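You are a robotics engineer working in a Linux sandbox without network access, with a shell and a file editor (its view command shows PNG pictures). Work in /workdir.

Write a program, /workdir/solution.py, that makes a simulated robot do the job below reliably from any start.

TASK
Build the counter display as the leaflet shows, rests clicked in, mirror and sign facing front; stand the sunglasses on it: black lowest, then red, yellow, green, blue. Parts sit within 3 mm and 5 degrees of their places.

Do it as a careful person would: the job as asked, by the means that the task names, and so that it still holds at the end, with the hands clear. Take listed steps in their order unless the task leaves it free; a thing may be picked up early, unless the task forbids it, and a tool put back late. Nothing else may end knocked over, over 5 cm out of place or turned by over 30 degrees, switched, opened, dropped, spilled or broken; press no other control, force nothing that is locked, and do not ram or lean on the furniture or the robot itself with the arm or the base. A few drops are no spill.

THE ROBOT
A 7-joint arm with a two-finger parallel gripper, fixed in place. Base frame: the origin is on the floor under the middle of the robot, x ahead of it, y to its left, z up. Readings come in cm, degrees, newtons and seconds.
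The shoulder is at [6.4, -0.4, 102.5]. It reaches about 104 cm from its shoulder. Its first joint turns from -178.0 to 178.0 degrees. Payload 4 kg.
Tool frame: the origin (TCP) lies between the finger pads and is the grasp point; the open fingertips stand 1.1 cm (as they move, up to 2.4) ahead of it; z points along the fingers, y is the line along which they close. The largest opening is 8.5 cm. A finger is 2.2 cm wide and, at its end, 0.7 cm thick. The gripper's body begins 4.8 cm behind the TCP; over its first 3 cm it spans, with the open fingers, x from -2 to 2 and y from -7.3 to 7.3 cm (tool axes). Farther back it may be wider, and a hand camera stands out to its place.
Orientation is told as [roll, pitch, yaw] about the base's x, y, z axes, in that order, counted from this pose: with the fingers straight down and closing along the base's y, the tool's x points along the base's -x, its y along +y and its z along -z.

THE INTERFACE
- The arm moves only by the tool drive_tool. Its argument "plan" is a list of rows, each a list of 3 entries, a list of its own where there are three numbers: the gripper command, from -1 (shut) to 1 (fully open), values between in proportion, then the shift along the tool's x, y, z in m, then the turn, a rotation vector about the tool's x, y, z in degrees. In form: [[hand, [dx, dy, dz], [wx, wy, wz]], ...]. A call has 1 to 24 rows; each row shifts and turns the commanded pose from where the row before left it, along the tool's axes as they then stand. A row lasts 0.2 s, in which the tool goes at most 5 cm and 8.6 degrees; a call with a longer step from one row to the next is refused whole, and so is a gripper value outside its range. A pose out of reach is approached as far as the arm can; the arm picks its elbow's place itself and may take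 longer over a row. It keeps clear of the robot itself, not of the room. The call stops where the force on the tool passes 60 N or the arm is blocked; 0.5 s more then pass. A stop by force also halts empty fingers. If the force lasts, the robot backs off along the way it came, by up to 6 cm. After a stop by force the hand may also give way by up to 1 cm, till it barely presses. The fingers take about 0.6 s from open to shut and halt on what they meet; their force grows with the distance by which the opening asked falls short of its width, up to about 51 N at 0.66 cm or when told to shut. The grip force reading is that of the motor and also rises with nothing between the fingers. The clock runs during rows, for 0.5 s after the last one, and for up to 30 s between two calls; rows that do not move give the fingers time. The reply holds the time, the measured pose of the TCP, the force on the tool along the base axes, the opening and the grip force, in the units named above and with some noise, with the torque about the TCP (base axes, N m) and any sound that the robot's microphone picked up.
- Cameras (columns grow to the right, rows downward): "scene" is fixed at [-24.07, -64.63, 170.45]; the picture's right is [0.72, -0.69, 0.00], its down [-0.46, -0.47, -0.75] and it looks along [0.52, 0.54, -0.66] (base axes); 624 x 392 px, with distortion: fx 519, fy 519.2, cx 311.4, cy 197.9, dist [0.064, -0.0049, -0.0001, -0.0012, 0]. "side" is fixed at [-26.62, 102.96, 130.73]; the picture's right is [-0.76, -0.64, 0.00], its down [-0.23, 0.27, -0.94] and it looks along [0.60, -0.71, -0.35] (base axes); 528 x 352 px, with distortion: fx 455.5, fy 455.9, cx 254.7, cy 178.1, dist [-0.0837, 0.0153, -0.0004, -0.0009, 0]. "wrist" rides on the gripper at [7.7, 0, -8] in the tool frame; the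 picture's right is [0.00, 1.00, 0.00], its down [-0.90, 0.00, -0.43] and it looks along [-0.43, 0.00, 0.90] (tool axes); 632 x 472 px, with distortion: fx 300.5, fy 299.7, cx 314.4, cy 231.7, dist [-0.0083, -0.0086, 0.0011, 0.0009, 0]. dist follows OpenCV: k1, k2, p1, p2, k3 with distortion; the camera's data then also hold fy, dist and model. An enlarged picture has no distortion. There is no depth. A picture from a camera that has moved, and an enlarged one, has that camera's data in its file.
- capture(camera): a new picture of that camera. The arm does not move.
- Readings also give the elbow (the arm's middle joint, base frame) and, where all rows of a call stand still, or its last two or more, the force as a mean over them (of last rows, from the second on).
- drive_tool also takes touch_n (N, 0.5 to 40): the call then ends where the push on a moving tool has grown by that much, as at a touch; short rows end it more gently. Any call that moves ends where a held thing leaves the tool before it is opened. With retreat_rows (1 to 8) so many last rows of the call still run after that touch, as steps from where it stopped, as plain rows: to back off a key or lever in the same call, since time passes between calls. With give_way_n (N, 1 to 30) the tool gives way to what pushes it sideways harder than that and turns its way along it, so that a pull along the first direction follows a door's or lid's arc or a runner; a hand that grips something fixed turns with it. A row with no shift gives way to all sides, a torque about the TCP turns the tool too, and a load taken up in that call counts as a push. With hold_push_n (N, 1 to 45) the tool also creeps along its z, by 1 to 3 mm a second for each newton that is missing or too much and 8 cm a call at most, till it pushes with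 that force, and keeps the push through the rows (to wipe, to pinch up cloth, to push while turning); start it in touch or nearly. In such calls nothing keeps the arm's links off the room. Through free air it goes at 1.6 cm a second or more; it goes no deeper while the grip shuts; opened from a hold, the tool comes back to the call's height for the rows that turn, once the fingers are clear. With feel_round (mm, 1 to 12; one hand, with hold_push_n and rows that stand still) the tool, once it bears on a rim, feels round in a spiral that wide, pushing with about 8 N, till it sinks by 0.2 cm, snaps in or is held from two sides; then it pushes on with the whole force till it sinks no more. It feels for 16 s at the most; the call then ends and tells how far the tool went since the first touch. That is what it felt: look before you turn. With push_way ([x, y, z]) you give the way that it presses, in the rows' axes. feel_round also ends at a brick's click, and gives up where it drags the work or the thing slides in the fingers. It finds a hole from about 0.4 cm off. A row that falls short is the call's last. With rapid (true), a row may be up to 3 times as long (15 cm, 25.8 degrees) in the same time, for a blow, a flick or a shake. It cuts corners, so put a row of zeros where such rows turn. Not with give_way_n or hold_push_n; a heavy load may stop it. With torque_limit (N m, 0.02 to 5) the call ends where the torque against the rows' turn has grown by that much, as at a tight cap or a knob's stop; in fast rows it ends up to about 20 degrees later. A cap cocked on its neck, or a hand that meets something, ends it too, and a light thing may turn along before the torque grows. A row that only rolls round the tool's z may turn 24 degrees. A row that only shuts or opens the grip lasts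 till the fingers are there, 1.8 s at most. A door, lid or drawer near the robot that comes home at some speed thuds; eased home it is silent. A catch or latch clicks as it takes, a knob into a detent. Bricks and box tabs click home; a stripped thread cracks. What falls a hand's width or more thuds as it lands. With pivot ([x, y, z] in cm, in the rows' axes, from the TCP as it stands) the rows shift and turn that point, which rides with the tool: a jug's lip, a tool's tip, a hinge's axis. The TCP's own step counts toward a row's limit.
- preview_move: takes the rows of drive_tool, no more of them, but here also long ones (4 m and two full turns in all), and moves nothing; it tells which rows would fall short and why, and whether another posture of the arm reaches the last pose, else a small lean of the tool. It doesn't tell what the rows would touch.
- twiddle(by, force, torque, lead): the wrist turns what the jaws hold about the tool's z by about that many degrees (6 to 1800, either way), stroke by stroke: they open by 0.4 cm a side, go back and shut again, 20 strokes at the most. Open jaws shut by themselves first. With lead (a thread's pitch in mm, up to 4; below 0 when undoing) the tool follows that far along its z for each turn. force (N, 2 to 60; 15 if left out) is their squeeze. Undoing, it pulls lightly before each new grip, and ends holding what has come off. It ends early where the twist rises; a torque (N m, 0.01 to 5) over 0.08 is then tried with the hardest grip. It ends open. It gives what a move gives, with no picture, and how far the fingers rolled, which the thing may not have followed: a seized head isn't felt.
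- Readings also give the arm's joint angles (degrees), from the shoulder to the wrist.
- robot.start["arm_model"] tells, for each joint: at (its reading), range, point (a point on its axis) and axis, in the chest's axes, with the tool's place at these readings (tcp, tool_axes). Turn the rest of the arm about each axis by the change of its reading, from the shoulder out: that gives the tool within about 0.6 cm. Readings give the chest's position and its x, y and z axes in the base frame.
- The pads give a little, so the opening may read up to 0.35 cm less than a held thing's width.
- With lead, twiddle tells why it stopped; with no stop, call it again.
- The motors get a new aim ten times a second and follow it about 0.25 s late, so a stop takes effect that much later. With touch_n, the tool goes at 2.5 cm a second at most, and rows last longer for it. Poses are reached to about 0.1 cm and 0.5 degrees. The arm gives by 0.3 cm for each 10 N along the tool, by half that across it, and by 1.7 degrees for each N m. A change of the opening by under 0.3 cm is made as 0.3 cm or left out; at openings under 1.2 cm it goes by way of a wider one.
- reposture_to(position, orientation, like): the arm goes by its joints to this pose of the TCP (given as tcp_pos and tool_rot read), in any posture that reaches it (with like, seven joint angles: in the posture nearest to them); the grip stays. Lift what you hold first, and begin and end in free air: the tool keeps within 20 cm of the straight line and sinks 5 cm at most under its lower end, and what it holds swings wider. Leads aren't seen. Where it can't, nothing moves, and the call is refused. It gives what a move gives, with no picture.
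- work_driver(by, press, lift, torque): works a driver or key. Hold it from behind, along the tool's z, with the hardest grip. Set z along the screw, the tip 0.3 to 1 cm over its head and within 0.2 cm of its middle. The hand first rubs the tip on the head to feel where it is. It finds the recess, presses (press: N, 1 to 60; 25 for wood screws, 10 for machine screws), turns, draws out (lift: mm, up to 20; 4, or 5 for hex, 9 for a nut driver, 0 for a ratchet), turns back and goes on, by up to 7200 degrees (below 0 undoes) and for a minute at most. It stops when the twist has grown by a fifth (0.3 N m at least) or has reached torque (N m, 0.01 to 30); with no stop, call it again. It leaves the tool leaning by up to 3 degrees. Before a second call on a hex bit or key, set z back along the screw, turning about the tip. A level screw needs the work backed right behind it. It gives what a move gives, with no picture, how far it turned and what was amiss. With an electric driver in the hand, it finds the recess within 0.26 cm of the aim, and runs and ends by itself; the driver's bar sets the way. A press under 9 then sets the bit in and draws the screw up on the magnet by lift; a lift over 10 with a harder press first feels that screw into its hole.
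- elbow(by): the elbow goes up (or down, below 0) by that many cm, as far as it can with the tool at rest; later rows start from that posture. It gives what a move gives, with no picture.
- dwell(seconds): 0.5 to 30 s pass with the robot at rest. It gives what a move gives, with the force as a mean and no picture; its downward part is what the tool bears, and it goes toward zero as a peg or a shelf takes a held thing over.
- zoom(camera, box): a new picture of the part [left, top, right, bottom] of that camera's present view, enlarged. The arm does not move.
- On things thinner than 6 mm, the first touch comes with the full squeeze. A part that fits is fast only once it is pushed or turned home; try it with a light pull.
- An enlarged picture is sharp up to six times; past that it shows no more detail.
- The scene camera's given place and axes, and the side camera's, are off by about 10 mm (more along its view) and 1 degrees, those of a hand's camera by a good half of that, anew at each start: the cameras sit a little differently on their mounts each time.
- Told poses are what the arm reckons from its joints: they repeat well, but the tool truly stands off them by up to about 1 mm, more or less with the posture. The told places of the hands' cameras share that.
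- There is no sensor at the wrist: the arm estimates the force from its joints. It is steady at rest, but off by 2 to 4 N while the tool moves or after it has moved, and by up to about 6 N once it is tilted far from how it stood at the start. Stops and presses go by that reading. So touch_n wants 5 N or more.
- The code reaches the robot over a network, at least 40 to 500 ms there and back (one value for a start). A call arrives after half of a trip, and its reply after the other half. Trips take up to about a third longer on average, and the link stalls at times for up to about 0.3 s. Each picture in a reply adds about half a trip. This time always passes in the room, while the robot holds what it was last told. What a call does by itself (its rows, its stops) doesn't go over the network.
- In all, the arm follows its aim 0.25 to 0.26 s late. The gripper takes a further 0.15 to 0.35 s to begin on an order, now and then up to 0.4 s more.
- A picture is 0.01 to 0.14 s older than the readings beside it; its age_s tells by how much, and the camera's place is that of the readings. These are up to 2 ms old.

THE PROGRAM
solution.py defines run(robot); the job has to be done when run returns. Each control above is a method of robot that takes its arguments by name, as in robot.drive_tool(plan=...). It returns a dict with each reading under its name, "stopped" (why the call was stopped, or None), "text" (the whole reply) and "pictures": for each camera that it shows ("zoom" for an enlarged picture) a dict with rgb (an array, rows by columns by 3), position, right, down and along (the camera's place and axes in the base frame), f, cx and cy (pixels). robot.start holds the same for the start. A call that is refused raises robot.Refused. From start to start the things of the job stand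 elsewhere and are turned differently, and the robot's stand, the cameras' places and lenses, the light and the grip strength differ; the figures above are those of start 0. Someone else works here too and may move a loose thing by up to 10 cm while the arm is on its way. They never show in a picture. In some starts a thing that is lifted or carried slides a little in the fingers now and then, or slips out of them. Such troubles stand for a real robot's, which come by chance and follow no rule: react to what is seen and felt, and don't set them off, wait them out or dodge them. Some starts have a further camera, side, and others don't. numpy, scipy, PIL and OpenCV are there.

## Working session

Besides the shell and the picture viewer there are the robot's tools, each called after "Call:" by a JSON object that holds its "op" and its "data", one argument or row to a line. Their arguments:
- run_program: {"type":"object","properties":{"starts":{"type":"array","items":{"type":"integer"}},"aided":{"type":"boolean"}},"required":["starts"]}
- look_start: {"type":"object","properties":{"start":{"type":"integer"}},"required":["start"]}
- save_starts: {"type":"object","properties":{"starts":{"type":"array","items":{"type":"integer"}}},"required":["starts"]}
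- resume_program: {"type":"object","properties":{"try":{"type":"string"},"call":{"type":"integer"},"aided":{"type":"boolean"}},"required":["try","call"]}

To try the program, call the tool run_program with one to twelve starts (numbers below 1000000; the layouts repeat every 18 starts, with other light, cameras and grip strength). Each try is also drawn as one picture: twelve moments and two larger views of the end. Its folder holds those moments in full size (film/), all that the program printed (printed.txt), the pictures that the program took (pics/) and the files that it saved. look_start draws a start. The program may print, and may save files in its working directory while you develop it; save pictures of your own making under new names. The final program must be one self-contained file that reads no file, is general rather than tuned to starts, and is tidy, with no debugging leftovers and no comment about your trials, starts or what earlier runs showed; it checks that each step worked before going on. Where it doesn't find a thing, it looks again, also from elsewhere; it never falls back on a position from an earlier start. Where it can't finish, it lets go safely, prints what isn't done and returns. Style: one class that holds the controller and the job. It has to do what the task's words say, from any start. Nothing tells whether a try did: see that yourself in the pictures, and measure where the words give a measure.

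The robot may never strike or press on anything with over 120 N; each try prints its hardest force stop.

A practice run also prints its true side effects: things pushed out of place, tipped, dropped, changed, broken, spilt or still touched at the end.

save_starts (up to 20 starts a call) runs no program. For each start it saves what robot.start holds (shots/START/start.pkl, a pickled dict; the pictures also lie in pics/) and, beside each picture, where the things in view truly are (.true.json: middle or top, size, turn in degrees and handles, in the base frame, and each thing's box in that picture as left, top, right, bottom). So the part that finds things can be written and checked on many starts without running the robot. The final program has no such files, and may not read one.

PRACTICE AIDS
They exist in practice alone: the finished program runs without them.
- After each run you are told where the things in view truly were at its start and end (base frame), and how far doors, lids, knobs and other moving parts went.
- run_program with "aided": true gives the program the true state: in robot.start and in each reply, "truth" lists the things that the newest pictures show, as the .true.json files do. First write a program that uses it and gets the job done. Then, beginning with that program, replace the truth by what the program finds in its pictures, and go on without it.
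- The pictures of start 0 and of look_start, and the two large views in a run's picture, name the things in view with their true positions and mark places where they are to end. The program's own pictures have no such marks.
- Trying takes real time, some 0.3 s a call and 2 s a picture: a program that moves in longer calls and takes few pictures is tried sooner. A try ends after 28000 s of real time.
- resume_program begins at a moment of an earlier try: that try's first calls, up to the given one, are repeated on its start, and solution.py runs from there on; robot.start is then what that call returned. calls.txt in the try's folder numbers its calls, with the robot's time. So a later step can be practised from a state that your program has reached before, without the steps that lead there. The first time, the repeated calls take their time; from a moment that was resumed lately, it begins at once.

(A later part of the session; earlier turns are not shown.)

Call:
{"op": "run_program", "data": {
  "starts": [37,38,39,40,41,42,43,44,45,46,47,48]
}}

```text
start 37: the program ran to its end; ended at 1135 s after 559 calls; force stops 0; side effects: none; picture: runs/042_start37/film.png
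truly, at the start (base frame, cm): stepped side middle [55.1, 26.2, 84.3], turned -90.0 degrees; stepped side middle [55.1, -1.2, 84.3], turned -90.0 degrees; display shelf middle [39.8, 40.5, 75.6], turned -90.0 degrees; black display sunglasses middle [58.1, -12.7, 77.3], turned -90.0 degrees; display shelf middle [45.8, 40.5, 75.6], turned -90.0 degrees; red display sunglasses middle [40.1, -12.7, 77.3], turned -90.0 degrees; display shelf middle [51.8, 40.5, 75.6], turned -90.0 degrees; yellow display sunglasses middle [64.1, -12.7, 77.3], turned -90.0 degrees; display shelf middle [57.8, 40.5, 75.6], turned -90.0 degrees; green display sunglasses middle [46.1, -12.7, 77.3], turned -90.0 degrees; display shelf middle [65.1, 43.6, 75.6], turned 93.0 degrees; blue display sunglasses middle [52.1, -12.7, 77.3], turned -90.0 degrees; display mirror middle [69.8, -16.0, 80.5], turned -90.0 degrees; name sign middle [69.8, 40.5, 76.7], turned -90.0 degrees; nose rest middle [40.3, -25.5, 77.6], turned -90.0 degrees; nose rest middle [46.3, -25.5, 77.6], turned -90.0 degrees
truly, at the end (base frame, cm): stepped side middle [56.2, 20.7, 84.7], turned -90.0 degrees; stepped side middle [56.2, 4.3, 84.7], turned -90.0 degrees; display shelf middle [45.6, 12.5, 78.8], turned -90.0 degrees; black display sunglasses middle [58.2, -12.7, 77.3], turned -90.0 degrees; display shelf middle [50.4, 12.5, 81.6], turned -90.0 degrees; red display sunglasses middle [40.2, -12.7, 77.3], turned -90.0 degrees; display shelf middle [55.2, 12.5, 84.4], turned -90.0 degrees; yellow display sunglasses middle [64.2, -12.7, 77.3], turned -90.0 degrees; display shelf middle [60.0, 12.5, 87.2], turned -90.0 degrees; green display sunglasses middle [46.2, -12.7, 77.3], turned -90.0 degrees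; display shelf middle [64.8, 12.5, 90.0], turned -90.0 degrees; blue display sunglasses middle [52.2, -12.7, 77.3], turned -90.0 degrees; display mirror middle [69.8, -16.0, 80.5], turned -90.0 degrees; name sign middle [69.8, 40.5, 76.7], turned -90.0 degrees; nose rest middle [45.5, 12.5, 80.8], turned -90.0 degrees; nose rest middle [50.3, 12.5, 83.6], turned -90.0 degrees
Not done: rest 5, sign 1, mirror 1, glasses 1, glasses 2, glasses 3, glasses 4, glasses 5
notes SLIP side t110 | nopick shelf t405 | nopick rest t659 | nopick rest t672 | nopick rest t684 | nopick rest t700 | unseated shelf 4 None t716 | nopick rest t719 | nopick rest t735 | unseated shelf 4 None t755 | nopick rest t758 | nopick rest t773 | nopick rest t792 | lost rest glasses t800 | lost rest glasses t910 | unseated shelf 4 None t1017 | nomove rest 4 t1017 | lost rest glasses t1029 real 2532

start 38: the program ran to its end; ended at 1302 s after 660 calls; force stops 0; side effects: none; picture: runs/042_start38/film.png
truly, at the start (base frame, cm): stepped side middle [50.1, 16.2, 84.3], turned -90.0 degrees; stepped side middle [50.1, -11.2, 84.3], turned -90.0 degrees; display shelf middle [34.8, 30.5, 75.6], turned -90.0 degrees; black display sunglasses middle [53.1, -22.7, 77.3], turned -90.0 degrees; display shelf middle [40.8, 30.5, 75.6], turned -90.0 degrees; red display sunglasses middle [35.1, -22.7, 77.3], turned -90.0 degrees; display shelf middle [46.8, 30.5, 75.6], turned -90.0 degrees; yellow display sunglasses middle [59.1, -22.7, 77.3], turned -90.0 degrees; display shelf middle [52.8, 30.5, 75.6], turned -90.0 degrees; green display sunglasses middle [41.1, -22.7, 77.3], turned -90.0 degrees; display shelf middle [58.8, 30.5, 75.6], turned -90.0 degrees; blue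 display sunglasses middle [47.1, -22.7, 77.3], turned -90.0 degrees; display mirror middle [64.8, -26.0, 80.5], turned -90.0 degrees; name sign middle [64.8, 30.5, 76.7], turned -90.0 degrees; nose rest middle [35.3, -35.5, 77.6], turned -90.0 degrees; nose rest middle [41.3, -35.5, 77.6], turned -90.0 degrees
truly, at the end (base frame, cm): stepped side middle [51.2, 10.7, 84.7], turned -90.0 degrees; stepped side middle [51.2, -5.7, 84.7], turned -90.0 degrees; display shelf middle [40.6, 2.6, 78.8], turned -90.0 degrees; black display sunglasses middle [40.2, 2.5, 81.4], turned -90.0 degrees; display shelf middle [45.4, 2.5, 81.6], turned -90.0 degrees; red display sunglasses middle [45.0, 2.6, 84.2], turned -90.0 degrees; display shelf middle [59.8, 2.5, 90.0], turned -90.0 degrees; yellow display sunglasses middle [49.7, 2.4, 87.0], turned -90.0 degrees; display shelf middle [50.2, 2.5, 84.4], turned -90.0 degrees; green display sunglasses middle [54.6, 2.5, 89.8], turned -89.0 degrees; display shelf middle [55.0, 2.5, 87.2], turned -90.0 degrees; blue display sunglasses middle [59.4, 2.5, 92.6], turned -89.0 degrees; display mirror middle [63.2, 2.6, 95.8], turned -90.0 degrees; name sign middle [37.1, 2.5, 77.1], turned -90.0 degrees; nose rest middle [40.5, 2.6, 80.8], turned -90.0 degrees; nose rest middle [45.3, 2.5, 83.6], turned -91.0 degrees
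notes nopick shelf t350 | nopick shelf t390 | nopick shelf t435 real 2337

start 39: the program ran to its end; ended at 976 s after 636 calls; force stops 0; side effects: none; picture: runs/042_start39/film.png
truly, at the start (base frame, cm): stepped side middle [60.1, 31.2, 84.3], turned -90.0 degrees; stepped side middle [60.1, 3.8, 84.3], turned -90.0 degrees; display shelf middle [44.8, 45.5, 75.6], turned -90.0 degrees; black display sunglasses middle [63.1, -7.7, 77.3], turned -90.0 degrees; display shelf middle [50.8, 45.5, 75.6], turned -90.0 degrees; red display sunglasses middle [45.1, -7.7, 77.3], turned -90.0 degrees; display shelf middle [56.8, 45.5, 75.6], turned -90.0 degrees; yellow display sunglasses middle [69.1, -7.7, 77.3], turned -90.0 degrees; display shelf middle [62.8, 45.5, 75.6], turned -90.0 degrees; green display sunglasses middle [51.1, -7.7, 77.3], turned -90.0 degrees; display shelf middle [68.8, 45.5, 75.6], turned -90.0 degrees; blue display sunglasses middle [57.1, -7.7, 77.3], turned -90.0 degrees; display mirror middle [74.8, -11.0, 80.5], turned -90.0 degrees; name sign middle [74.8, 45.5, 76.7], turned -90.0 degrees; nose rest middle [45.3, -20.5, 77.6], turned -90.0 degrees; nose rest middle [51.3, -20.5, 77.6], turned -90.0 degrees
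truly, at the end (base frame, cm): stepped side middle [60.3, 25.3, 84.7], turned -89.0 degrees; stepped side middle [60.5, 8.9, 84.7], turned -89.0 degrees; display shelf middle [49.8, 16.9, 78.8], turned -89.0 degrees; black display sunglasses middle [49.4, 16.9, 81.4], turned -89.0 degrees; display shelf middle [69.0, 17.2, 90.0], turned -89.0 degrees; red display sunglasses middle [54.2, 16.9, 84.2], turned -89.0 degrees; display shelf middle [54.6, 17.0, 81.6], turned -89.0 degrees; yellow display sunglasses middle [59.0, 17.0, 87.0], turned -89.0 degrees; display shelf middle [59.4, 17.0, 84.4], turned -89.0 degrees; green display sunglasses middle [63.8, 17.2, 89.8], turned -89.0 degrees; display shelf middle [64.2, 17.2, 87.2], turned -89.0 degrees; blue display sunglasses middle [68.5, 17.1, 92.6], turned -89.0 degrees; display mirror middle [72.4, 17.2, 95.8], turned -89.0 degrees; name sign middle [46.3, 16.9, 77.1], turned -89.0 degrees; nose rest middle [49.7, 16.9, 80.8], turned -89.0 degrees; nose rest middle [54.5, 17.0, 83.6], turned -89.0 degrees
notes nopick shelf t297 | nopick shelf t332 | nopick shelf t369 | nopick shelf t406 | noclick t534 | noclick t661 | SLIP sign t703 | unseated glasses 1 False t963 | unseated glasses 2 False t963 real 2127

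start 40: the program ran to its end; ended at 1155 s after 604 calls; force stops 0; side effects: none; picture: runs/042_start40/film.png
truly, at the start (base frame, cm): stepped side middle [50.1, 26.2, 84.3], turned -90.0 degrees; stepped side middle [50.1, -1.2, 84.3], turned -90.0 degrees; display shelf middle [34.8, 40.5, 75.6], turned -90.0 degrees; black display sunglasses middle [53.1, -12.7, 77.3], turned -90.0 degrees; display shelf middle [40.8, 40.5, 75.6], turned -90.0 degrees; red display sunglasses middle [35.1, -12.7, 77.3], turned -90.0 degrees; display shelf middle [46.8, 40.5, 75.6], turned -90.0 degrees; yellow display sunglasses middle [59.1, -12.7, 77.3], turned -90.0 degrees; display shelf middle [52.8, 40.5, 75.6], turned -90.0 degrees; green display sunglasses middle [41.1, -12.7, 77.3], turned -90.0 degrees; display shelf middle [58.8, 40.5, 75.6], turned -90.0 degrees; blue display sunglasses middle [47.1, -12.7, 77.3], turned -90.0 degrees; display mirror middle [64.8, -16.0, 80.5], turned -90.0 degrees; name sign middle [64.8, 40.5, 76.7], turned -90.0 degrees; nose rest middle [35.3, -25.5, 77.6], turned -90.0 degrees; nose rest middle [41.3, -25.5, 77.6], turned -90.0 degrees
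truly, at the end (base frame, cm): stepped side middle [51.0, 20.7, 84.7], turned -90.0 degrees; stepped side middle [50.9, 4.3, 84.7], turned -90.0 degrees; display shelf middle [40.4, 12.5, 78.8], turned -90.0 degrees; black display sunglasses middle [39.9, 12.3, 81.4], turned -90.0 degrees; display shelf middle [45.2, 12.5, 81.6], turned -90.0 degrees; red display sunglasses middle [44.7, 12.5, 84.2], turned -89.0 degrees; display shelf middle [59.5, 12.5, 90.0], turned -90.0 degrees; yellow display sunglasses middle [49.5, 12.5, 87.0], turned -90.0 degrees; display shelf middle [54.7, 12.5, 87.2], turned -90.0 degrees; green display sunglasses middle [54.3, 12.5, 89.8], turned -89.0 degrees; display shelf middle [50.0, 12.5, 84.4], turned -90.0 degrees; blue display sunglasses middle [58.7, 12.3, 92.6], turned -90.0 degrees; display mirror middle [63.0, 12.4, 95.8], turned -90.0 degrees; name sign middle [36.9, 12.5, 77.1], turned -90.0 degrees; nose rest middle [40.3, 12.5, 80.8], turned -90.0 degrees; nose rest middle [45.1, 12.5, 83.6], turned -90.0 degrees
notes nopick shelf t319 | nopick shelf t363 | lost glasses t373 | noclick t694 real 2267

start 41: the program ran to its end; ended at 1074 s after 545 calls; force stops 0; side effects: none; picture: runs/042_start41/film.png
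truly, at the start (base frame, cm): stepped side middle [60.1, 26.2, 84.3], turned -90.0 degrees; stepped side middle [60.1, -1.2, 84.3], turned -90.0 degrees; display shelf middle [44.8, 40.5, 75.6], turned -90.0 degrees; black display sunglasses middle [63.1, -12.7, 77.3], turned -90.0 degrees; display shelf middle [50.8, 40.5, 75.6], turned -90.0 degrees; red display sunglasses middle [45.1, -12.7, 77.3], turned -90.0 degrees; display shelf middle [56.8, 40.5, 75.6], turned -90.0 degrees; yellow display sunglasses middle [69.1, -12.7, 77.3], turned -90.0 degrees; display shelf middle [62.8, 40.5, 75.6], turned -90.0 degrees; green display sunglasses middle [51.1, -12.7, 77.3], turned -90.0 degrees; display shelf middle [68.8, 40.5, 75.6], turned -90.0 degrees; blue display sunglasses middle [57.1, -12.7, 77.3], turned -90.0 degrees; display mirror middle [74.8, -16.0, 80.5], turned -90.0 degrees; name sign middle [74.8, 40.5, 76.7], turned -90.0 degrees; nose rest middle [45.3, -25.5, 77.6], turned -90.0 degrees; nose rest middle [51.3, -25.5, 77.6], turned -90.0 degrees
truly, at the end (base frame, cm): stepped side middle [61.2, 20.7, 84.7], turned -90.0 degrees; stepped side middle [61.2, 4.3, 84.7], turned -90.0 degrees; display shelf middle [50.6, 12.5, 78.8], turned -90.0 degrees; black display sunglasses middle [50.1, 12.5, 81.4], turned -90.0 degrees; display shelf middle [60.2, 12.5, 84.4], turned -90.0 degrees; red display sunglasses middle [54.9, 12.5, 84.2], turned -89.0 degrees; display shelf middle [55.3, 12.5, 81.6], turned -90.0 degrees; yellow display sunglasses middle [59.8, 12.5, 87.0], turned -89.0 degrees; display shelf middle [65.0, 12.5, 87.2], turned -90.0 degrees; green display sunglasses middle [64.5, 12.5, 89.8], turned -89.0 degrees; display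 shelf middle [69.7, 12.5, 90.0], turned -90.0 degrees; blue display sunglasses middle [69.3, 12.6, 92.6], turned -88.0 degrees; display mirror middle [73.2, 12.5, 95.8], turned -90.0 degrees; name sign middle [47.1, 12.5, 77.1], turned -90.0 degrees; nose rest middle [50.5, 12.5, 80.8], turned -90.0 degrees; nose rest middle [55.2, 12.5, 83.6], turned -90.0 degrees
notes  real 2059

start 42: the program ran to its end; ended at 837 s after 553 calls; force stops 0; side effects: none; picture: runs/042_start42/film.png
truly, at the start (base frame, cm): stepped side middle [60.1, 36.2, 84.3], turned -90.0 degrees; stepped side middle [60.1, 8.8, 84.3], turned -90.0 degrees; display shelf middle [44.8, 50.5, 75.6], turned -90.0 degrees; black display sunglasses middle [63.1, -2.7, 77.3], turned -90.0 degrees; display shelf middle [50.8, 50.5, 75.6], turned -90.0 degrees; red display sunglasses middle [45.1, -2.7, 77.3], turned -90.0 degrees; display shelf middle [56.8, 50.5, 75.6], turned -90.0 degrees; yellow display sunglasses middle [69.1, -2.7, 77.3], turned -90.0 degrees; display shelf middle [62.8, 50.5, 75.6], turned -90.0 degrees; green display sunglasses middle [51.1, -2.7, 77.3], turned -90.0 degrees; display shelf middle [68.8, 50.5, 75.6], turned -90.0 degrees; blue display sunglasses middle [57.1, -2.7, 77.3], turned -90.0 degrees; display mirror middle [74.8, -6.0, 80.5], turned -90.0 degrees; name sign middle [74.8, 50.5, 76.7], turned -90.0 degrees; nose rest middle [45.3, -15.5, 77.6], turned -90.0 degrees; nose rest middle [51.3, -15.5, 77.6], turned -90.0 degrees
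truly, at the end (base frame, cm): stepped side middle [61.1, 30.6, 84.7], turned -90.0 degrees; stepped side middle [61.1, 14.2, 84.7], turned -90.0 degrees; display shelf middle [50.5, 22.4, 78.8], turned -90.0 degrees; black display sunglasses middle [50.0, 22.4, 81.4], turned -90.0 degrees; display shelf middle [55.3, 22.4, 81.6], turned -90.0 degrees; red display sunglasses middle [54.8, 22.3, 84.2], turned -90.0 degrees; display shelf middle [60.1, 22.4, 84.4], turned -90.0 degrees; yellow display sunglasses middle [59.6, 22.5, 87.0], turned -89.0 degrees; display shelf middle [64.9, 22.4, 87.2], turned -90.0 degrees; green display sunglasses middle [64.4, 22.4, 89.8], turned -90.0 degrees; display shelf middle [69.7, 22.4, 90.0], turned -90.0 degrees; blue display sunglasses middle [69.2, 22.3, 92.6], turned -89.0 degrees; display mirror middle [73.1, 22.4, 95.8], turned -90.0 degrees; name sign middle [47.0, 22.4, 77.1], turned -90.0 degrees; nose rest middle [50.4, 22.4, 80.8], turned -90.0 degrees; nose rest middle [55.2, 22.4, 83.6], turned -90.0 degrees
notes noclick t407 real 1823

start 43: the program ran to its end; ended at 1292 s after 668 calls; force stops 0; side effects: none; picture: runs/042_start43/film.png
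truly, at the start (base frame, cm): stepped side middle [45.1, 31.2, 84.3], turned -90.0 degrees; stepped side middle [45.1, 3.8, 84.3], turned -90.0 degrees; display shelf middle [29.5, 47.7, 75.6], turned 89.0 degrees; black display sunglasses middle [48.1, -7.7, 77.3], turned -90.0 degrees; display shelf middle [35.8, 45.5, 75.6], turned -90.0 degrees; red display sunglasses middle [30.1, -7.7, 77.3], turned -90.0 degrees; display shelf middle [41.8, 45.5, 75.6], turned -90.0 degrees; yellow display sunglasses middle [54.1, -7.7, 77.3], turned -90.0 degrees; display shelf middle [49.0, 47.6, 75.6], turned -93.0 degrees; green display sunglasses middle [36.1, -7.7, 77.3], turned -90.0 degrees; display shelf middle [54.9, 46.0, 75.6], turned -89.0 degrees; blue display sunglasses middle [42.1, -7.7, 77.3], turned -90.0 degrees; display mirror middle [59.8, -11.0, 80.5], turned -90.0 degrees; name sign middle [59.8, 45.5, 76.7], turned -90.0 degrees; nose rest middle [30.3, -20.5, 77.6], turned -90.0 degrees; nose rest middle [36.3, -20.5, 77.6], turned -90.0 degrees
truly, at the end (base frame, cm): stepped side middle [46.0, 25.8, 84.7], turned -90.0 degrees; stepped side middle [46.0, 9.4, 84.7], turned -90.0 degrees; display shelf middle [35.5, 17.6, 78.8], turned -90.0 degrees; black display sunglasses middle [35.0, 17.6, 81.4], turned -89.0 degrees; display shelf middle [40.3, 17.6, 81.6], turned -90.0 degrees; red display sunglasses middle [39.8, 17.6, 84.2], turned -89.0 degrees; display shelf middle [45.0, 17.6, 84.4], turned -90.0 degrees; yellow display sunglasses middle [44.5, 17.6, 87.0], turned -90.0 degrees; display shelf middle [54.6, 17.6, 90.0], turned -90.0 degrees; green display sunglasses middle [49.4, 17.6, 89.8], turned -89.0 degrees; display shelf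 middle [49.8, 17.6, 87.2], turned -90.0 degrees; blue display sunglasses middle [54.2, 17.7, 92.6], turned -89.0 degrees; display mirror middle [58.0, 17.6, 95.8], turned -90.0 degrees; name sign middle [31.9, 17.5, 77.1], turned -90.0 degrees; nose rest middle [35.4, 17.6, 80.8], turned -90.0 degrees; nose rest middle [40.2, 17.6, 83.6], turned -90.0 degrees
notes nopick shelf t242 | unseated sign 0 False t1284 real 2358

start 44: the program ran to its end; ended at 909 s after 551 calls; force stops 0; side effects: none; picture: runs/042_start44/film.png
truly, at the start (base frame, cm): stepped side middle [60.1, 21.2, 84.3], turned -90.0 degrees; stepped side middle [60.1, -6.2, 84.3], turned -90.0 degrees; display shelf middle [41.9, 34.1, 75.3], turned -89.0 degrees; black display sunglasses middle [63.1, -17.7, 77.3], turned -90.0 degrees; display shelf middle [49.6, 32.8, 75.6], turned 79.0 degrees; red display sunglasses middle [45.1, -17.7, 77.3], turned -90.0 degrees; display shelf middle [56.8, 35.5, 75.6], turned -90.0 degrees; yellow display sunglasses middle [69.1, -17.7, 77.3], turned -90.0 degrees; display shelf middle [62.8, 35.5, 75.6], turned -90.0 degrees; green display sunglasses middle [51.1, -17.7, 77.3], turned -90.0 degrees; display shelf middle [68.8, 35.5, 75.6], turned -90.0 degrees; blue display sunglasses middle [57.1, -17.7, 77.3], turned -90.0 degrees; display mirror middle [74.8, -21.0, 80.5], turned -90.0 degrees; name sign middle [74.8, 35.5, 76.7], turned -90.0 degrees; nose rest middle [45.3, -30.5, 77.6], turned -90.0 degrees; nose rest middle [51.3, -30.5, 77.6], turned -90.0 degrees
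truly, at the end (base frame, cm): stepped side middle [61.2, 15.8, 84.7], turned -90.0 degrees; stepped side middle [61.2, -0.7, 84.7], turned -90.0 degrees; display shelf middle [69.8, 7.6, 90.0], turned -90.0 degrees; black display sunglasses middle [50.2, 7.6, 81.4], turned -90.0 degrees; display shelf middle [50.6, 7.6, 78.8], turned -90.0 degrees; red display sunglasses middle [55.0, 7.5, 84.2], turned -90.0 degrees; display shelf middle [55.4, 7.5, 81.6], turned -90.0 degrees; yellow display sunglasses middle [59.7, 7.5, 87.0], turned -89.0 degrees; display shelf middle [60.2, 7.6, 84.4], turned -90.0 degrees; green display sunglasses middle [64.6, 7.5, 89.8], turned -89.0 degrees; display shelf middle [65.0, 7.6, 87.2], turned -90.0 degrees; blue display sunglasses middle [69.3, 7.6, 92.6], turned -90.0 degrees; display mirror middle [73.2, 7.6, 95.8], turned -90.0 degrees; name sign middle [47.1, 7.5, 77.1], turned -90.0 degrees; nose rest middle [50.5, 7.6, 80.8], turned -90.0 degrees; nose rest middle [55.3, 7.5, 83.6], turned -90.0 degrees
notes unseated sign 0 False t902 real 1792

start 45: the program ran to its end; ended at 1018 s after 602 calls; force stops 0; side effects: none; picture: runs/042_start45/film.png
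truly, at the start (base frame, cm): stepped side middle [60.1, 26.2, 84.3], turned -90.0 degrees; stepped side middle [60.1, -1.2, 84.3], turned -90.0 degrees; display shelf middle [44.8, 40.5, 75.6], turned -90.0 degrees; black display sunglasses middle [63.1, -12.7, 77.3], turned -90.0 degrees; display shelf middle [50.8, 40.5, 75.6], turned -90.0 degrees; red display sunglasses middle [45.1, -12.7, 77.3], turned -90.0 degrees; display shelf middle [56.0, 38.1, 75.6], turned -87.0 degrees; yellow display sunglasses middle [69.1, -12.7, 77.3], turned -90.0 degrees; display shelf middle [62.8, 40.5, 75.6], turned -90.0 degrees; green display sunglasses middle [51.1, -12.7, 77.3], turned -90.0 degrees; display shelf middle [68.8, 40.5, 75.6], turned -90.0 degrees; blue display sunglasses middle [57.1, -12.7, 77.3], turned -90.0 degrees; display mirror middle [74.8, -16.0, 80.5], turned -90.0 degrees; name sign middle [74.8, 40.5, 76.7], turned -90.0 degrees; nose rest middle [45.3, -25.5, 77.6], turned -90.0 degrees; nose rest middle [51.3, -25.5, 77.6], turned -90.0 degrees
truly, at the end (base frame, cm): stepped side middle [61.2, 20.7, 84.7], turned -90.0 degrees; stepped side middle [61.3, 4.3, 84.7], turned -90.0 degrees; display shelf middle [50.7, 12.5, 78.8], turned -90.0 degrees; black display sunglasses middle [50.2, 12.5, 81.4], turned -89.0 degrees; display shelf middle [69.9, 12.5, 90.0], turned -90.0 degrees; red display sunglasses middle [55.1, 12.5, 84.2], turned -89.0 degrees; display shelf middle [65.1, 12.5, 87.2], turned -90.0 degrees; yellow display sunglasses middle [59.8, 12.4, 87.0], turned -89.0 degrees; display shelf middle [55.5, 12.4, 81.6], turned -90.0 degrees; green display sunglasses middle [64.7, 12.4, 89.8], turned -89.0 degrees; display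 shelf middle [60.3, 12.5, 84.4], turned -90.0 degrees; blue display sunglasses middle [69.5, 12.5, 92.6], turned -89.0 degrees; display mirror middle [73.3, 12.6, 95.8], turned -90.0 degrees; name sign middle [47.2, 12.4, 77.1], turned -90.0 degrees; nose rest middle [50.6, 12.5, 80.8], turned -90.0 degrees; nose rest middle [55.4, 12.4, 83.6], turned -90.0 degrees
notes SLIP shelf t264 | nopick shelf t355 | noclick t565 real 2091

start 46: the program ran to its end; ended at 782 s after 514 calls; force stops 0; side effects: none; picture: runs/042_start46/film.png
truly, at the start (base frame, cm): stepped side middle [55.1, 26.2, 84.3], turned -90.0 degrees; stepped side middle [55.1, -1.2, 84.3], turned -90.0 degrees; display shelf middle [38.7, 34.7, 75.6], turned 86.0 degrees; black display sunglasses middle [58.1, -12.7, 77.3], turned -90.0 degrees; display shelf middle [45.8, 40.5, 75.6], turned -90.0 degrees; red display sunglasses middle [40.1, -12.7, 77.3], turned -90.0 degrees; display shelf middle [51.8, 40.5, 75.6], turned -90.0 degrees; yellow display sunglasses middle [64.1, -12.7, 77.3], turned -90.0 degrees; display shelf middle [57.8, 40.5, 75.6], turned -90.0 degrees; green display sunglasses middle [46.1, -12.7, 77.3], turned -90.0 degrees; display shelf middle [63.8, 40.5, 75.6], turned -90.0 degrees; blue display sunglasses middle [52.1, -12.7, 77.3], turned -90.0 degrees; display mirror middle [69.8, -16.0, 80.5], turned -90.0 degrees; name sign middle [69.8, 40.5, 76.7], turned -90.0 degrees; nose rest middle [40.3, -25.5, 77.6], turned -90.0 degrees; nose rest middle [46.3, -25.5, 77.6], turned -90.0 degrees
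truly, at the end (base frame, cm): stepped side middle [56.3, 20.8, 84.7], turned -90.0 degrees; stepped side middle [56.3, 4.4, 84.7], turned -90.0 degrees; display shelf middle [60.1, 12.6, 87.2], turned -90.0 degrees; black display sunglasses middle [45.2, 12.6, 81.4], turned -90.0 degrees; display shelf middle [45.7, 12.6, 78.8], turned -90.0 degrees; red display sunglasses middle [50.0, 12.6, 84.2], turned -90.0 degrees; display shelf middle [50.5, 12.7, 81.6], turned -90.0 degrees; yellow display sunglasses middle [54.8, 12.5, 87.0], turned -90.0 degrees; display shelf middle [55.2, 12.6, 84.4], turned -90.0 degrees; green display sunglasses middle [59.6, 12.6, 89.8], turned -90.0 degrees; display shelf middle [64.8, 12.6, 90.0], turned -90.0 degrees; blue display sunglasses middle [64.4, 12.6, 92.6], turned -89.0 degrees; display mirror middle [68.2, 12.6, 95.8], turned -90.0 degrees; name sign middle [42.2, 12.6, 77.1], turned -90.0 degrees; nose rest middle [45.6, 12.6, 80.8], turned -90.0 degrees; nose rest middle [50.4, 12.7, 83.6], turned -90.0 degrees
notes  real 1750

start 47: the program ran to its end; ended at 1272 s after 680 calls; force stops 0; side effects: none; picture: runs/042_start47/film.png
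truly, at the start (base frame, cm): stepped side middle [50.1, 16.2, 84.3], turned -90.0 degrees; stepped side middle [50.1, -11.2, 84.3], turned -90.0 degrees; display shelf middle [34.8, 30.5, 75.6], turned -90.0 degrees; black display sunglasses middle [53.1, -22.7, 77.3], turned -90.0 degrees; display shelf middle [40.8, 30.5, 75.6], turned -90.0 degrees; red display sunglasses middle [35.1, -22.7, 77.3], turned -90.0 degrees; display shelf middle [46.8, 30.5, 75.6], turned -90.0 degrees; yellow display sunglasses middle [59.1, -22.7, 77.3], turned -90.0 degrees; display shelf middle [52.8, 30.5, 75.6], turned -90.0 degrees; green display sunglasses middle [41.1, -22.7, 77.3], turned -90.0 degrees; display shelf middle [58.2, 36.5, 75.6], turned 91.0 degrees; blue display sunglasses middle [47.1, -22.7, 77.3], turned -90.0 degrees; display mirror middle [64.8, -26.0, 80.5], turned -90.0 degrees; name sign middle [64.8, 30.5, 76.7], turned -90.0 degrees; nose rest middle [37.5, -37.4, 75.9], turned -71.0 degrees; nose rest middle [41.3, -35.5, 77.6], turned -90.0 degrees
truly, at the end (base frame, cm): stepped side middle [51.2, 10.7, 84.7], turned -90.0 degrees; stepped side middle [51.2, -5.7, 84.7], turned -90.0 degrees; display shelf middle [45.4, 2.5, 81.6], turned -90.0 degrees; black display sunglasses middle [40.2, 2.5, 81.4], turned -90.0 degrees; display shelf middle [40.6, 2.5, 78.8], turned -90.0 degrees; red display sunglasses middle [45.0, 2.6, 84.2], turned -89.0 degrees; display shelf middle [59.8, 2.5, 90.0], turned -90.0 degrees; yellow display sunglasses middle [49.8, 2.5, 87.0], turned -89.0 degrees; display shelf middle [50.2, 2.5, 84.4], turned -90.0 degrees; green display sunglasses middle [54.6, 2.4, 89.8], turned -89.0 degrees; display shelf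 middle [55.0, 2.5, 87.2], turned -90.0 degrees; blue display sunglasses middle [59.4, 2.5, 92.6], turned -89.0 degrees; display mirror middle [63.2, 2.5, 95.8], turned -90.0 degrees; name sign middle [37.1, 2.5, 77.1], turned -90.0 degrees; nose rest middle [59.7, 2.5, 92.0], turned -90.0 degrees; nose rest middle [54.9, 2.5, 89.2], turned -90.0 degrees
notes nopick shelf t286 | nopick shelf t318 | nopick shelf t356 | lost glasses t365 | nopick shelf t445 | SLIP shelf t483 | lost glasses glasses t493 | SLIP shelf t696 | lost shelf t713 real 2492

start 48: the program ran to its end; ended at 786 s after 516 calls; force stops 0; side effects: none; picture: runs/042_start48/film.png
truly, at the start (base frame, cm): stepped side middle [50.1, 16.2, 84.3], turned -90.0 degrees; stepped side middle [50.1, -11.2, 84.3], turned -90.0 degrees; display shelf middle [34.8, 30.5, 75.6], turned -90.0 degrees; black display sunglasses middle [53.1, -22.7, 77.3], turned -90.0 degrees; display shelf middle [40.8, 30.5, 75.6], turned -90.0 degrees; red display sunglasses middle [35.1, -22.7, 77.3], turned -90.0 degrees; display shelf middle [46.8, 30.5, 75.6], turned -90.0 degrees; yellow display sunglasses middle [59.1, -22.7, 77.3], turned -90.0 degrees; display shelf middle [52.8, 30.5, 75.6], turned -90.0 degrees; green display sunglasses middle [41.1, -22.7, 77.3], turned -90.0 degrees; display shelf middle [58.8, 30.5, 75.6], turned -90.0 degrees; blue display sunglasses middle [47.1, -22.7, 77.3], turned -90.0 degrees; display mirror middle [64.8, -26.0, 80.5], turned -90.0 degrees; name sign middle [64.8, 30.5, 76.7], turned -90.0 degrees; nose rest middle [35.3, -35.5, 77.6], turned -90.0 degrees; nose rest middle [41.3, -35.5, 77.6], turned -90.0 degrees
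truly, at the end (base frame, cm): stepped side middle [51.1, 10.7, 84.7], turned -91.0 degrees; stepped side middle [50.9, -5.7, 84.7], turned -91.0 degrees; display shelf middle [50.1, 2.5, 84.4], turned -91.0 degrees; black display sunglasses middle [40.0, 2.5, 81.4], turned -90.0 degrees; display shelf middle [54.8, 2.5, 87.2], turned -91.0 degrees; red display sunglasses middle [44.8, 2.4, 84.2], turned -90.0 degrees; display shelf middle [59.6, 2.4, 90.0], turned -91.0 degrees; yellow display sunglasses middle [49.6, 2.4, 87.0], turned -90.0 degrees; display shelf middle [45.2, 2.5, 81.6], turned -91.0 degrees; green display sunglasses middle [54.4, 2.3, 89.8], turned -90.0 degrees; display shelf middle [40.5, 2.6, 78.8], turned -91.0 degrees; blue display sunglasses middle [59.1, 2.4, 92.6], turned -90.0 degrees; display mirror middle [63.0, 2.4, 95.8], turned -91.0 degrees; name sign middle [36.9, 2.7, 77.1], turned -91.0 degrees; nose rest middle [40.4, 2.6, 80.8], turned -90.0 degrees; nose rest middle [45.1, 2.5, 83.6], turned -90.0 degrees
notes  real 1661
```

```bash
cd /workdir; grep -v "far s" runs/042_start37/log.txt | awk '/MOVE t6[0-9][0-9]/{f=1} f' | cut -c1-190 | head -120
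```

```text
MOVE t602 c349 rest 4 from [12.17 -38.22 1.06 | 112.2 -87.9 -159.2] grip 2.8 [0.56 0.   2.8 ] dir [-0.91  0.   -0.42] cam [-0.  0.  1.] tilts 0 0 cost 26.9 stage [3.00 -38.00 0.90 | 0.0 0.0 
   v73 t612 c352 q [-22  41 -11  96  47  27 108] w 4.35
   seen rest True 0.80/0.77 182 [-0.01 0.15 -0.40 | -0.6 0.3 0.1] 
   v74 t616 c354 q [-21  48  -9  92  48  24 107] w 4.35
   seen rest True 0.81/0.78 204 [-0.01 0.04 0.01 | 0.2 0.1 0.2] 
   picked True w 2.83 F [-1.3 -0.5 -0.7]
   v75 t628 c360 q [-58  55 -11 127  48 -60   8] w 2.83
   held True 0.55/0.35 0.59/0.39 107  [-0.10 0.01 0.12 | 0.1 0.5 0.1] 
   v76 t630 c364 q [-58  58 -10 126  47 -60  10] w 2.81
   held True 0.62/0.43 0.63/0.40 141  [-0.01 0.00 0.02 | 0.1 -0.2 0.2] 
   ! t638.5 [55.44, -25.53, 79.36] [2.2, 0.5, 3.0] w 2.81 ['stopped in row 4: it sank and bears again, or is held from two sides; the c']
   lowered left -0.15 F [2.4 1.  3.1] lat [ 0.16 -0.01]
   v77 t649 c375 q [ -25   35   21   69  160  -80 -134] w 3.67
   v78 t651 c377 q [-46  14   7 121 130 -36 -88] w 3.67
   v79 t654 c379 q [  29   29   55   96  175  -54 -158] w 3.67
   TRAY True 0.67 5707 [0.38 -0.22 -0.16 | 0.0 0.0 -0.0]
STOCK True 3 v79
MOVE t654 c379 rest 4 from [3.00 -37.98 0.88 | -0.0 0.1 -178.9] grip 1.2 [-0.8   0.    0.85] dir [ 0.  0. -1.] cam [ 1. -0.  0.] tilts 0 0 cost 0.0 
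   ! t659.4 [55.13, -20.27, 92.95] [-0.4, -1.0, 0.7] w 2.75 ['out of reach, approached as far as the arm can: row 12 (row 12: joint 7 at ']
   picked False w 2.75 F [-0.4 -1.   0.7]
   ! t662.1 [54.39, -20.74, 98.23] [-2.0, 0.8, -0.5] w 2.75 ['out of reach, approached as far as the arm can: row 3 (row 3: joint 6, 7 at']
   v80 t662 c383 q [  15   80  128   84   98 -118 -175] w 2.75
   ! t666.8 [44.39, -16.62, 97.82] [-0.5, -2.0, 0.8] w 2.75 ['out of reach, approached as far as the arm can: row 1']
   v81 t667 c386 q [  34   34  101  123  114  -69 -175] w 2.75
   ! t669.0 [47.02, -12.37, 96.94] [-0.5, -1.1, -1.2] w 2.75 ['out of reach, approached as far as the arm can: row 4 (row 4: joint 6, 7 at']
   v82 t669 c388 q [  29   82  138  120  101 -118 -176] w 2.75
   TRAY True 0.70 5370 [-0.19 0.07 0.08 | 0.0 0.0 0.0]
STOCK True 3 v82
MOVE t669 c388 rest 4 from [3.01 -37.96 0.87 | -0.0 0.1 -179.2] grip 1.2 [-0.8   0.    0.85] dir [ 0.  0. -1.] cam [ 1. -0.  0.] tilts 0 0 cost 0.0 
   ! t671.6 [46.89, -12.45, 96.94] [-0.3, -0.9, -1.1] w 2.75 ['out of reach, approached as far as the arm can: row 1 (row 1: joint 6, 7 at']
   picked False w 2.75 F [-0.3 -0.9 -1.1]
   ! t672.7 [46.69, -12.57, 99.23] [0.9, 0.2, -0.5] w 2.75 ['out of reach, approached as far as the arm can: row 2 (row 2: joint 6, 7 at']
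   ! t674.2 [45.81, -14.71, 99.54] [1.5, -1.3, -0.1] w 2.75 ['out of reach, approached as far as the arm can: row 4 (row 4: joint 6, 7 at']
   v83 t674 c392 q [  21   68  125  108  109 -118 -175] w 2.75
   v84 t679 c395 q [ -12   11   62  129  129  -67 -172] w 2.75
   ! t681.8 [40.28, -6.96, 97.19] [0.9, -0.6, -0.5] w 2.75 ['out of reach, approached as far as the arm can: row 7 (row 7: joint 6, 7 at']
   v85 t682 c397 q [  35   75  137  119  119 -117 -176] w 2.75
   TRAY True 0.70 6763 [-0.11 0.01 -0.01 | 0.0 0.0 0.1]
STOCK True 3 v85
MOVE t682 c397 rest 4 from [3.00 -37.98 0.88 | 0.0 0.1 -179.1] grip 1.2 [-0.8   0.    0.85] dir [ 0.  0. -1.] cam [ 1. -0.  0.] tilts 0 0 cost 0.0 
   ! t684.5 [40.24, -7.12, 97.09] [1.0, -0.9, -0.3] w 2.75 ['out of reach, approached as far as the arm can: row 1 (row 1: joint 6, 7 at']
   picked False w 2.75 F [ 1.  -0.9 -0.3]
   ! t685.4 [40.16, -7.19, 97.53] [0.4, -0.2, -1.0] w 2.75 ['out of reach, approached as far as the arm can: row 1 (row 1: joint 6, 7 at']
   ! t688.4 [38.14, -12.54, 100.14] [1.5, -2.3, -1.4] w 2.75 ['out of reach, approached as far as the arm can: row 1']
   v86 t688 c402 q [  15   52  105  105  128 -114 -175] w 2.75
   v87 t693 c405 q [ -40   14   46  132  136  -75 -164] w 2.75
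   ! t696.8 [33.85, -2.73, 96.85] [0.4, -0.9, -1.5] w 2.75 ['out of reach, approached as far as the arm can: row 9 (row 9: joint 6, 7 at']
   v88 t697 c407 q [  41   74  136  119  134 -118 -176] w 2.75
   TRAY True 0.71 6809 [-0.02 0.04 -0.09 | 0.0 0.0 -0.0]
STOCK True 3 v88
MOVE t697 c407 rest 4 from [3.00 -37.98 0.88 | 0.0 0.1 -179.1] grip 1.2 [-0.8   0.    0.85] dir [ 0.  0. -1.] cam [ 1. -0.  0.] tilts 0 0 cost 0.0 
   ! t699.6 [33.82, -2.92, 96.74] [0.0, -0.8, -0.8] w 2.75 ['out of reach, approached as far as the arm can: row 1 (row 1: joint 6, 7 at']
   picked False w 2.75 F [ 0.  -0.8 -0.8]
   ! t700.5 [33.75, -2.99, 97.16] [1.3, -0.7, -0.7] w 2.81 ['out of reach, approached as far as the arm can: row 1 (row 1: joint 6, 7 at']
   ! t703.7 [33.77, -8.38, 100.15] [-0.4, -2.1, 2.3] w 2.75 ['out of reach, approached as far as the arm can: row 1']
   v89 t704 c412 q [  23   49  108  111  137 -111 -175] w 2.75
   v90 t708 c415 q [ -36   10   66  140  146  -77 -155] w 2.75
   ! t712.0 [27.52, 1.64, 96.79] [-0.6, -0.8, 0.6] w 2.75 ['out of reach, approached as far as the arm can: row 12 (row 12: joint 6, 7 ']
   v91 t712 c417 q [  50   79  140  121  146 -118 -175] w 2.75
   TRAY True 0.70 5070 [0.05 0.06 -0.10 | 0.0 0.0 0.0]
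STOCK True 3 v91
   ! t714.1 [27.57, 1.47, 96.93] [-0.6, -0.4, -0.1] w 2.75 ['out of reach, approached as far as the arm can: row 1 (row 1: joint 6, 7 at']
   v92 t714 c419 q [  50   78  140  121  146 -118 -175] w 2.75
   ! t715.2 [27.57, 1.49, 96.91] [-0.4, 0.0, -0.2] w 2.75 ['out of reach, approached as far as the arm can: row 1 (row 1: joint 6, 7 at']
   v93 t715 c421 q [  50   78  140  121  146 -117 -175] w 2.75
   ! t716.3 [27.67, 1.54, 97.03] [-0.7, -0.4, 0.2] w 2.75 ['out of reach, approached as far as the arm can: row 1 (row 1: joint 6, 7 at']
   v94 t716 c423 q [  50   78  140  121  146 -118 -175] w 2.75
   disp True 0.71 916 [0.01 0.06 0.05 | 0.0 0.0 0.1]
   seated None 0.00/0.00 0 [0.00 0.00 0.00 | 0.0 0.0 0.0] 
   v95 t716 c424 q [  50   78  140  121  146 -118 -175] w 2.75
   disp True 0.69 882 [0.01 0.06 0.00 | 0.0 0.0 -0.0]
   seated True 0.77/0.76 419 [-0.07 -0.02 -0.01 | 0.0 -0.4 -0.3] 
MOVE t716 c426 rest 4 from [3.00 -37.98 0.88 | 0.0 0.1 -179.1] grip 1.2 [-0.8   0.    0.85] dir [ 0.  0. -1.] cam [ 1. -0.  0.] tilts 0 0 cost 0.0 
   ! t719.3 [27.81, 1.24, 96.81] [-1.0, -1.2, 1.0] w 2.75 ['out of reach, approached as far as the arm can: row 1 (row 1: joint 6, 7 at']
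   picked False w 2.75 F [-1.  -1.2  1. ]
   ! t720.1 [27.75, 1.18, 97.27] [-0.2, -0.7, 1.0] w 2.75 ['out of reach, approached as far as the arm can: row 1 (row 1: joint 6, 7 at']
   ! t724.6 [25.78, -8.24, 98.69] [1.6, -2.0, -1.6] w 2.75 ['out of reach, approached as far as the arm can: row 1']
   v96 t725 c431 q [  12   28   93  122  147  -95 -175] w 2.75
   ! t727.0 [12.59, -7.48, 98.72] [0.7, -1.1, -4.3] w 2.75 ['out of reach, approached as far as the arm can: row 5 (row 5: the arm would']
   v97 t727 c433 q [  -4   30  102  129  165  -94 -151] w 2.75
   ! t728.2 [12.6, -7.5, 98.71] [0.8, -0.5, -3.6] w 2.75 ['out of reach, approached as far as the arm can: row 1 (row 1: the arm would']
   v98 t728 c435 q [  -5   31  102  129  165  -94 -151] w 2.75
   TRAY True 0.75 3277 [0.03 0.10 -0.19 | 0.0 0.0 0.2]
STOCK True 3 v98
   ! t731.0 [27.09, -2.92, 103.89] [0.5, -0.6, -0.5] w 2.75 ['out of reach, approached as far as the arm can: row 6 (row 6: joint 6, 7 at']
   v99 t731 c437 q [  26   44  112  115  150 -118 -175] w 2.75
   ! t732.1 [26.98, -2.86, 103.78] [0.7, -1.1, -0.4] w 2.75 ['out of reach, approached as far as the arm can: row 1 (row 1: joint 6, 7 at']
   v100 t732 c439 q [  26   44  112  116  150 -118 -175] w 2.75
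   ! t733.2 [27.08, -2.82, 103.78] [0.3, -0.7, -0.7] w 2.81 ['out of reach, approached as far as the arm can: row 1 (row 1: joint 6, 7 at']
   v101 t733 c441 q [  26   44  112  115  150 -118 -175] w 2.81
   disp True 0.77 1182 [-0.09 -0.12 0.05 | 0.0 0.0 -0.2]
   seated True 0.80/0.79 184 [0.05 0.01 -0.07 | 0.1 -0.4 -0.5] 
MOVE t733 c441 rest 4 from [3.00 -37.98 0.88 | 0.0 0.1 -179.1] grip 1.2 [-0.8   0.    0.85] dir [ 0.  0. -1.] cam [ 1. -0.  0.] tilts 0 0 cost 0.0 
   ! t734.6 [27.23, -3.08, 103.51] [1.4, 0.0, -1.2] w 2.81 ['out of reach, approached as far as the arm can: row 1 (row 1: joint 6, 7 at']
   picked False w 2.81 F [ 1.4  0.  -1.2]
   ! t735.5 [27.22, -3.09, 103.53] [1.4, -0.2, -1.1] w 2.81 ['out of reach, approached as far as the arm can: row 1 (row 1: joint 6, 7 at']
   ! t738.6 [27.16, -10.52, 99.32] [0.0, -2.0, -2.9] w 2.81 ['out of reach, approached as far as the arm can: row 1']
   v102 t739 c446 q [  15   35   98  116  146 -100 -174] w 2.81
   v103 t743 c449 q [ -61   11   56  138  156  -79 -145] w 2.75
   ! t746.7 [1.97, -7.35, 95.84] [-1.7, -1.9, 0.2] w 2.75 ['out of reach, approached as far as the arm can: row 11 (row 11: the arm wou']
   v104 t747 c451 q [ -72   17   81  133  170  -81 -160] w 2.75
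   TRAY True 0.71 4180 [0.04 -0.02 0.03 | 0.0 0.0 -0.1]
STOCK True 3 v104
   ! t749.0 [1.96, -7.36, 95.84] [-1.8, -1.5, 0.3] w 2.75 ['out of reach, approached as far as the arm can: row 1 (row 1: the arm would']
   v105 t749 c453 q [ -72   17   81  133  170  -81 -160] w 2.75
   ! t751.8 [1.96, -7.36, 95.84] [-1.8, -1.4, 0.3] w 2.75 ['out of reach, approached as far as the arm can: row 1 (row 1: the arm would']
   v106 t752 c455 q [ -72   17   81  133  170  -81 -160] w 2.75
   ! t754.7 [1.96, -7.36, 95.84] [-1.8, -1.4, 0.2] w 2.75 ['out of reach, approached as far as the arm can: row 1 (row 1: the arm would']
   v107 t755 c457 q [ -72   17   81  133  170  -81 -160] w 2.75
   disp True 0.75 397 [-0.01 0.10 -0.02 | 0.0 0.0 -0.1]
   seated None 0.00/0.00 0 [0.00 0.00 0.00 | 0.0 0.0 -0.0] 
   v108 t755 c458 q [ -72   17   81  133  170  -81 -160] w 2.75
   disp True 0.79 46 [-0.01 0.04 0.00 | 0.0 0.0 -0.0]
   seated True 0.79/0.77 541 [-0.03 -0.02 -0.02 | 0.0 -0.5 -0.2] 
MOVE t755 c460 rest 4 from [3.00 -37.98 0.88 | 0.0 0.1 -179.1] grip 1.2 [-0.8   0.    0.85] dir [ 0.  0. -1.] cam [ 1. -0.  0.] tilts 0 0 cost 0.0 
   ! t758.3 [4.34, -8.11, 95.37] [0.6, -3.6, 0.5] w 2.75 ['out of reach, approached as far as the arm can: row 2 (row 2: the arm would']
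   picked False w 2.75 F [ 0.6 -3.6  0.5]
   ! t759.2 [4.33, -8.11, 95.36] [0.2, -3.2, 0.1] w 2.81 ['out of reach, approached as far as the arm can: row 1 (row 1: the arm would']
   ! t762.8 [5.9, -18.94, 97.84] [0.7, 0.4, -0.3] w 2.75 ['out of reach, approached as far as the arm can: row 1']
   v109 t763 c465 q [ -46   72  125  117  153 -115 -175] w 2.75
```

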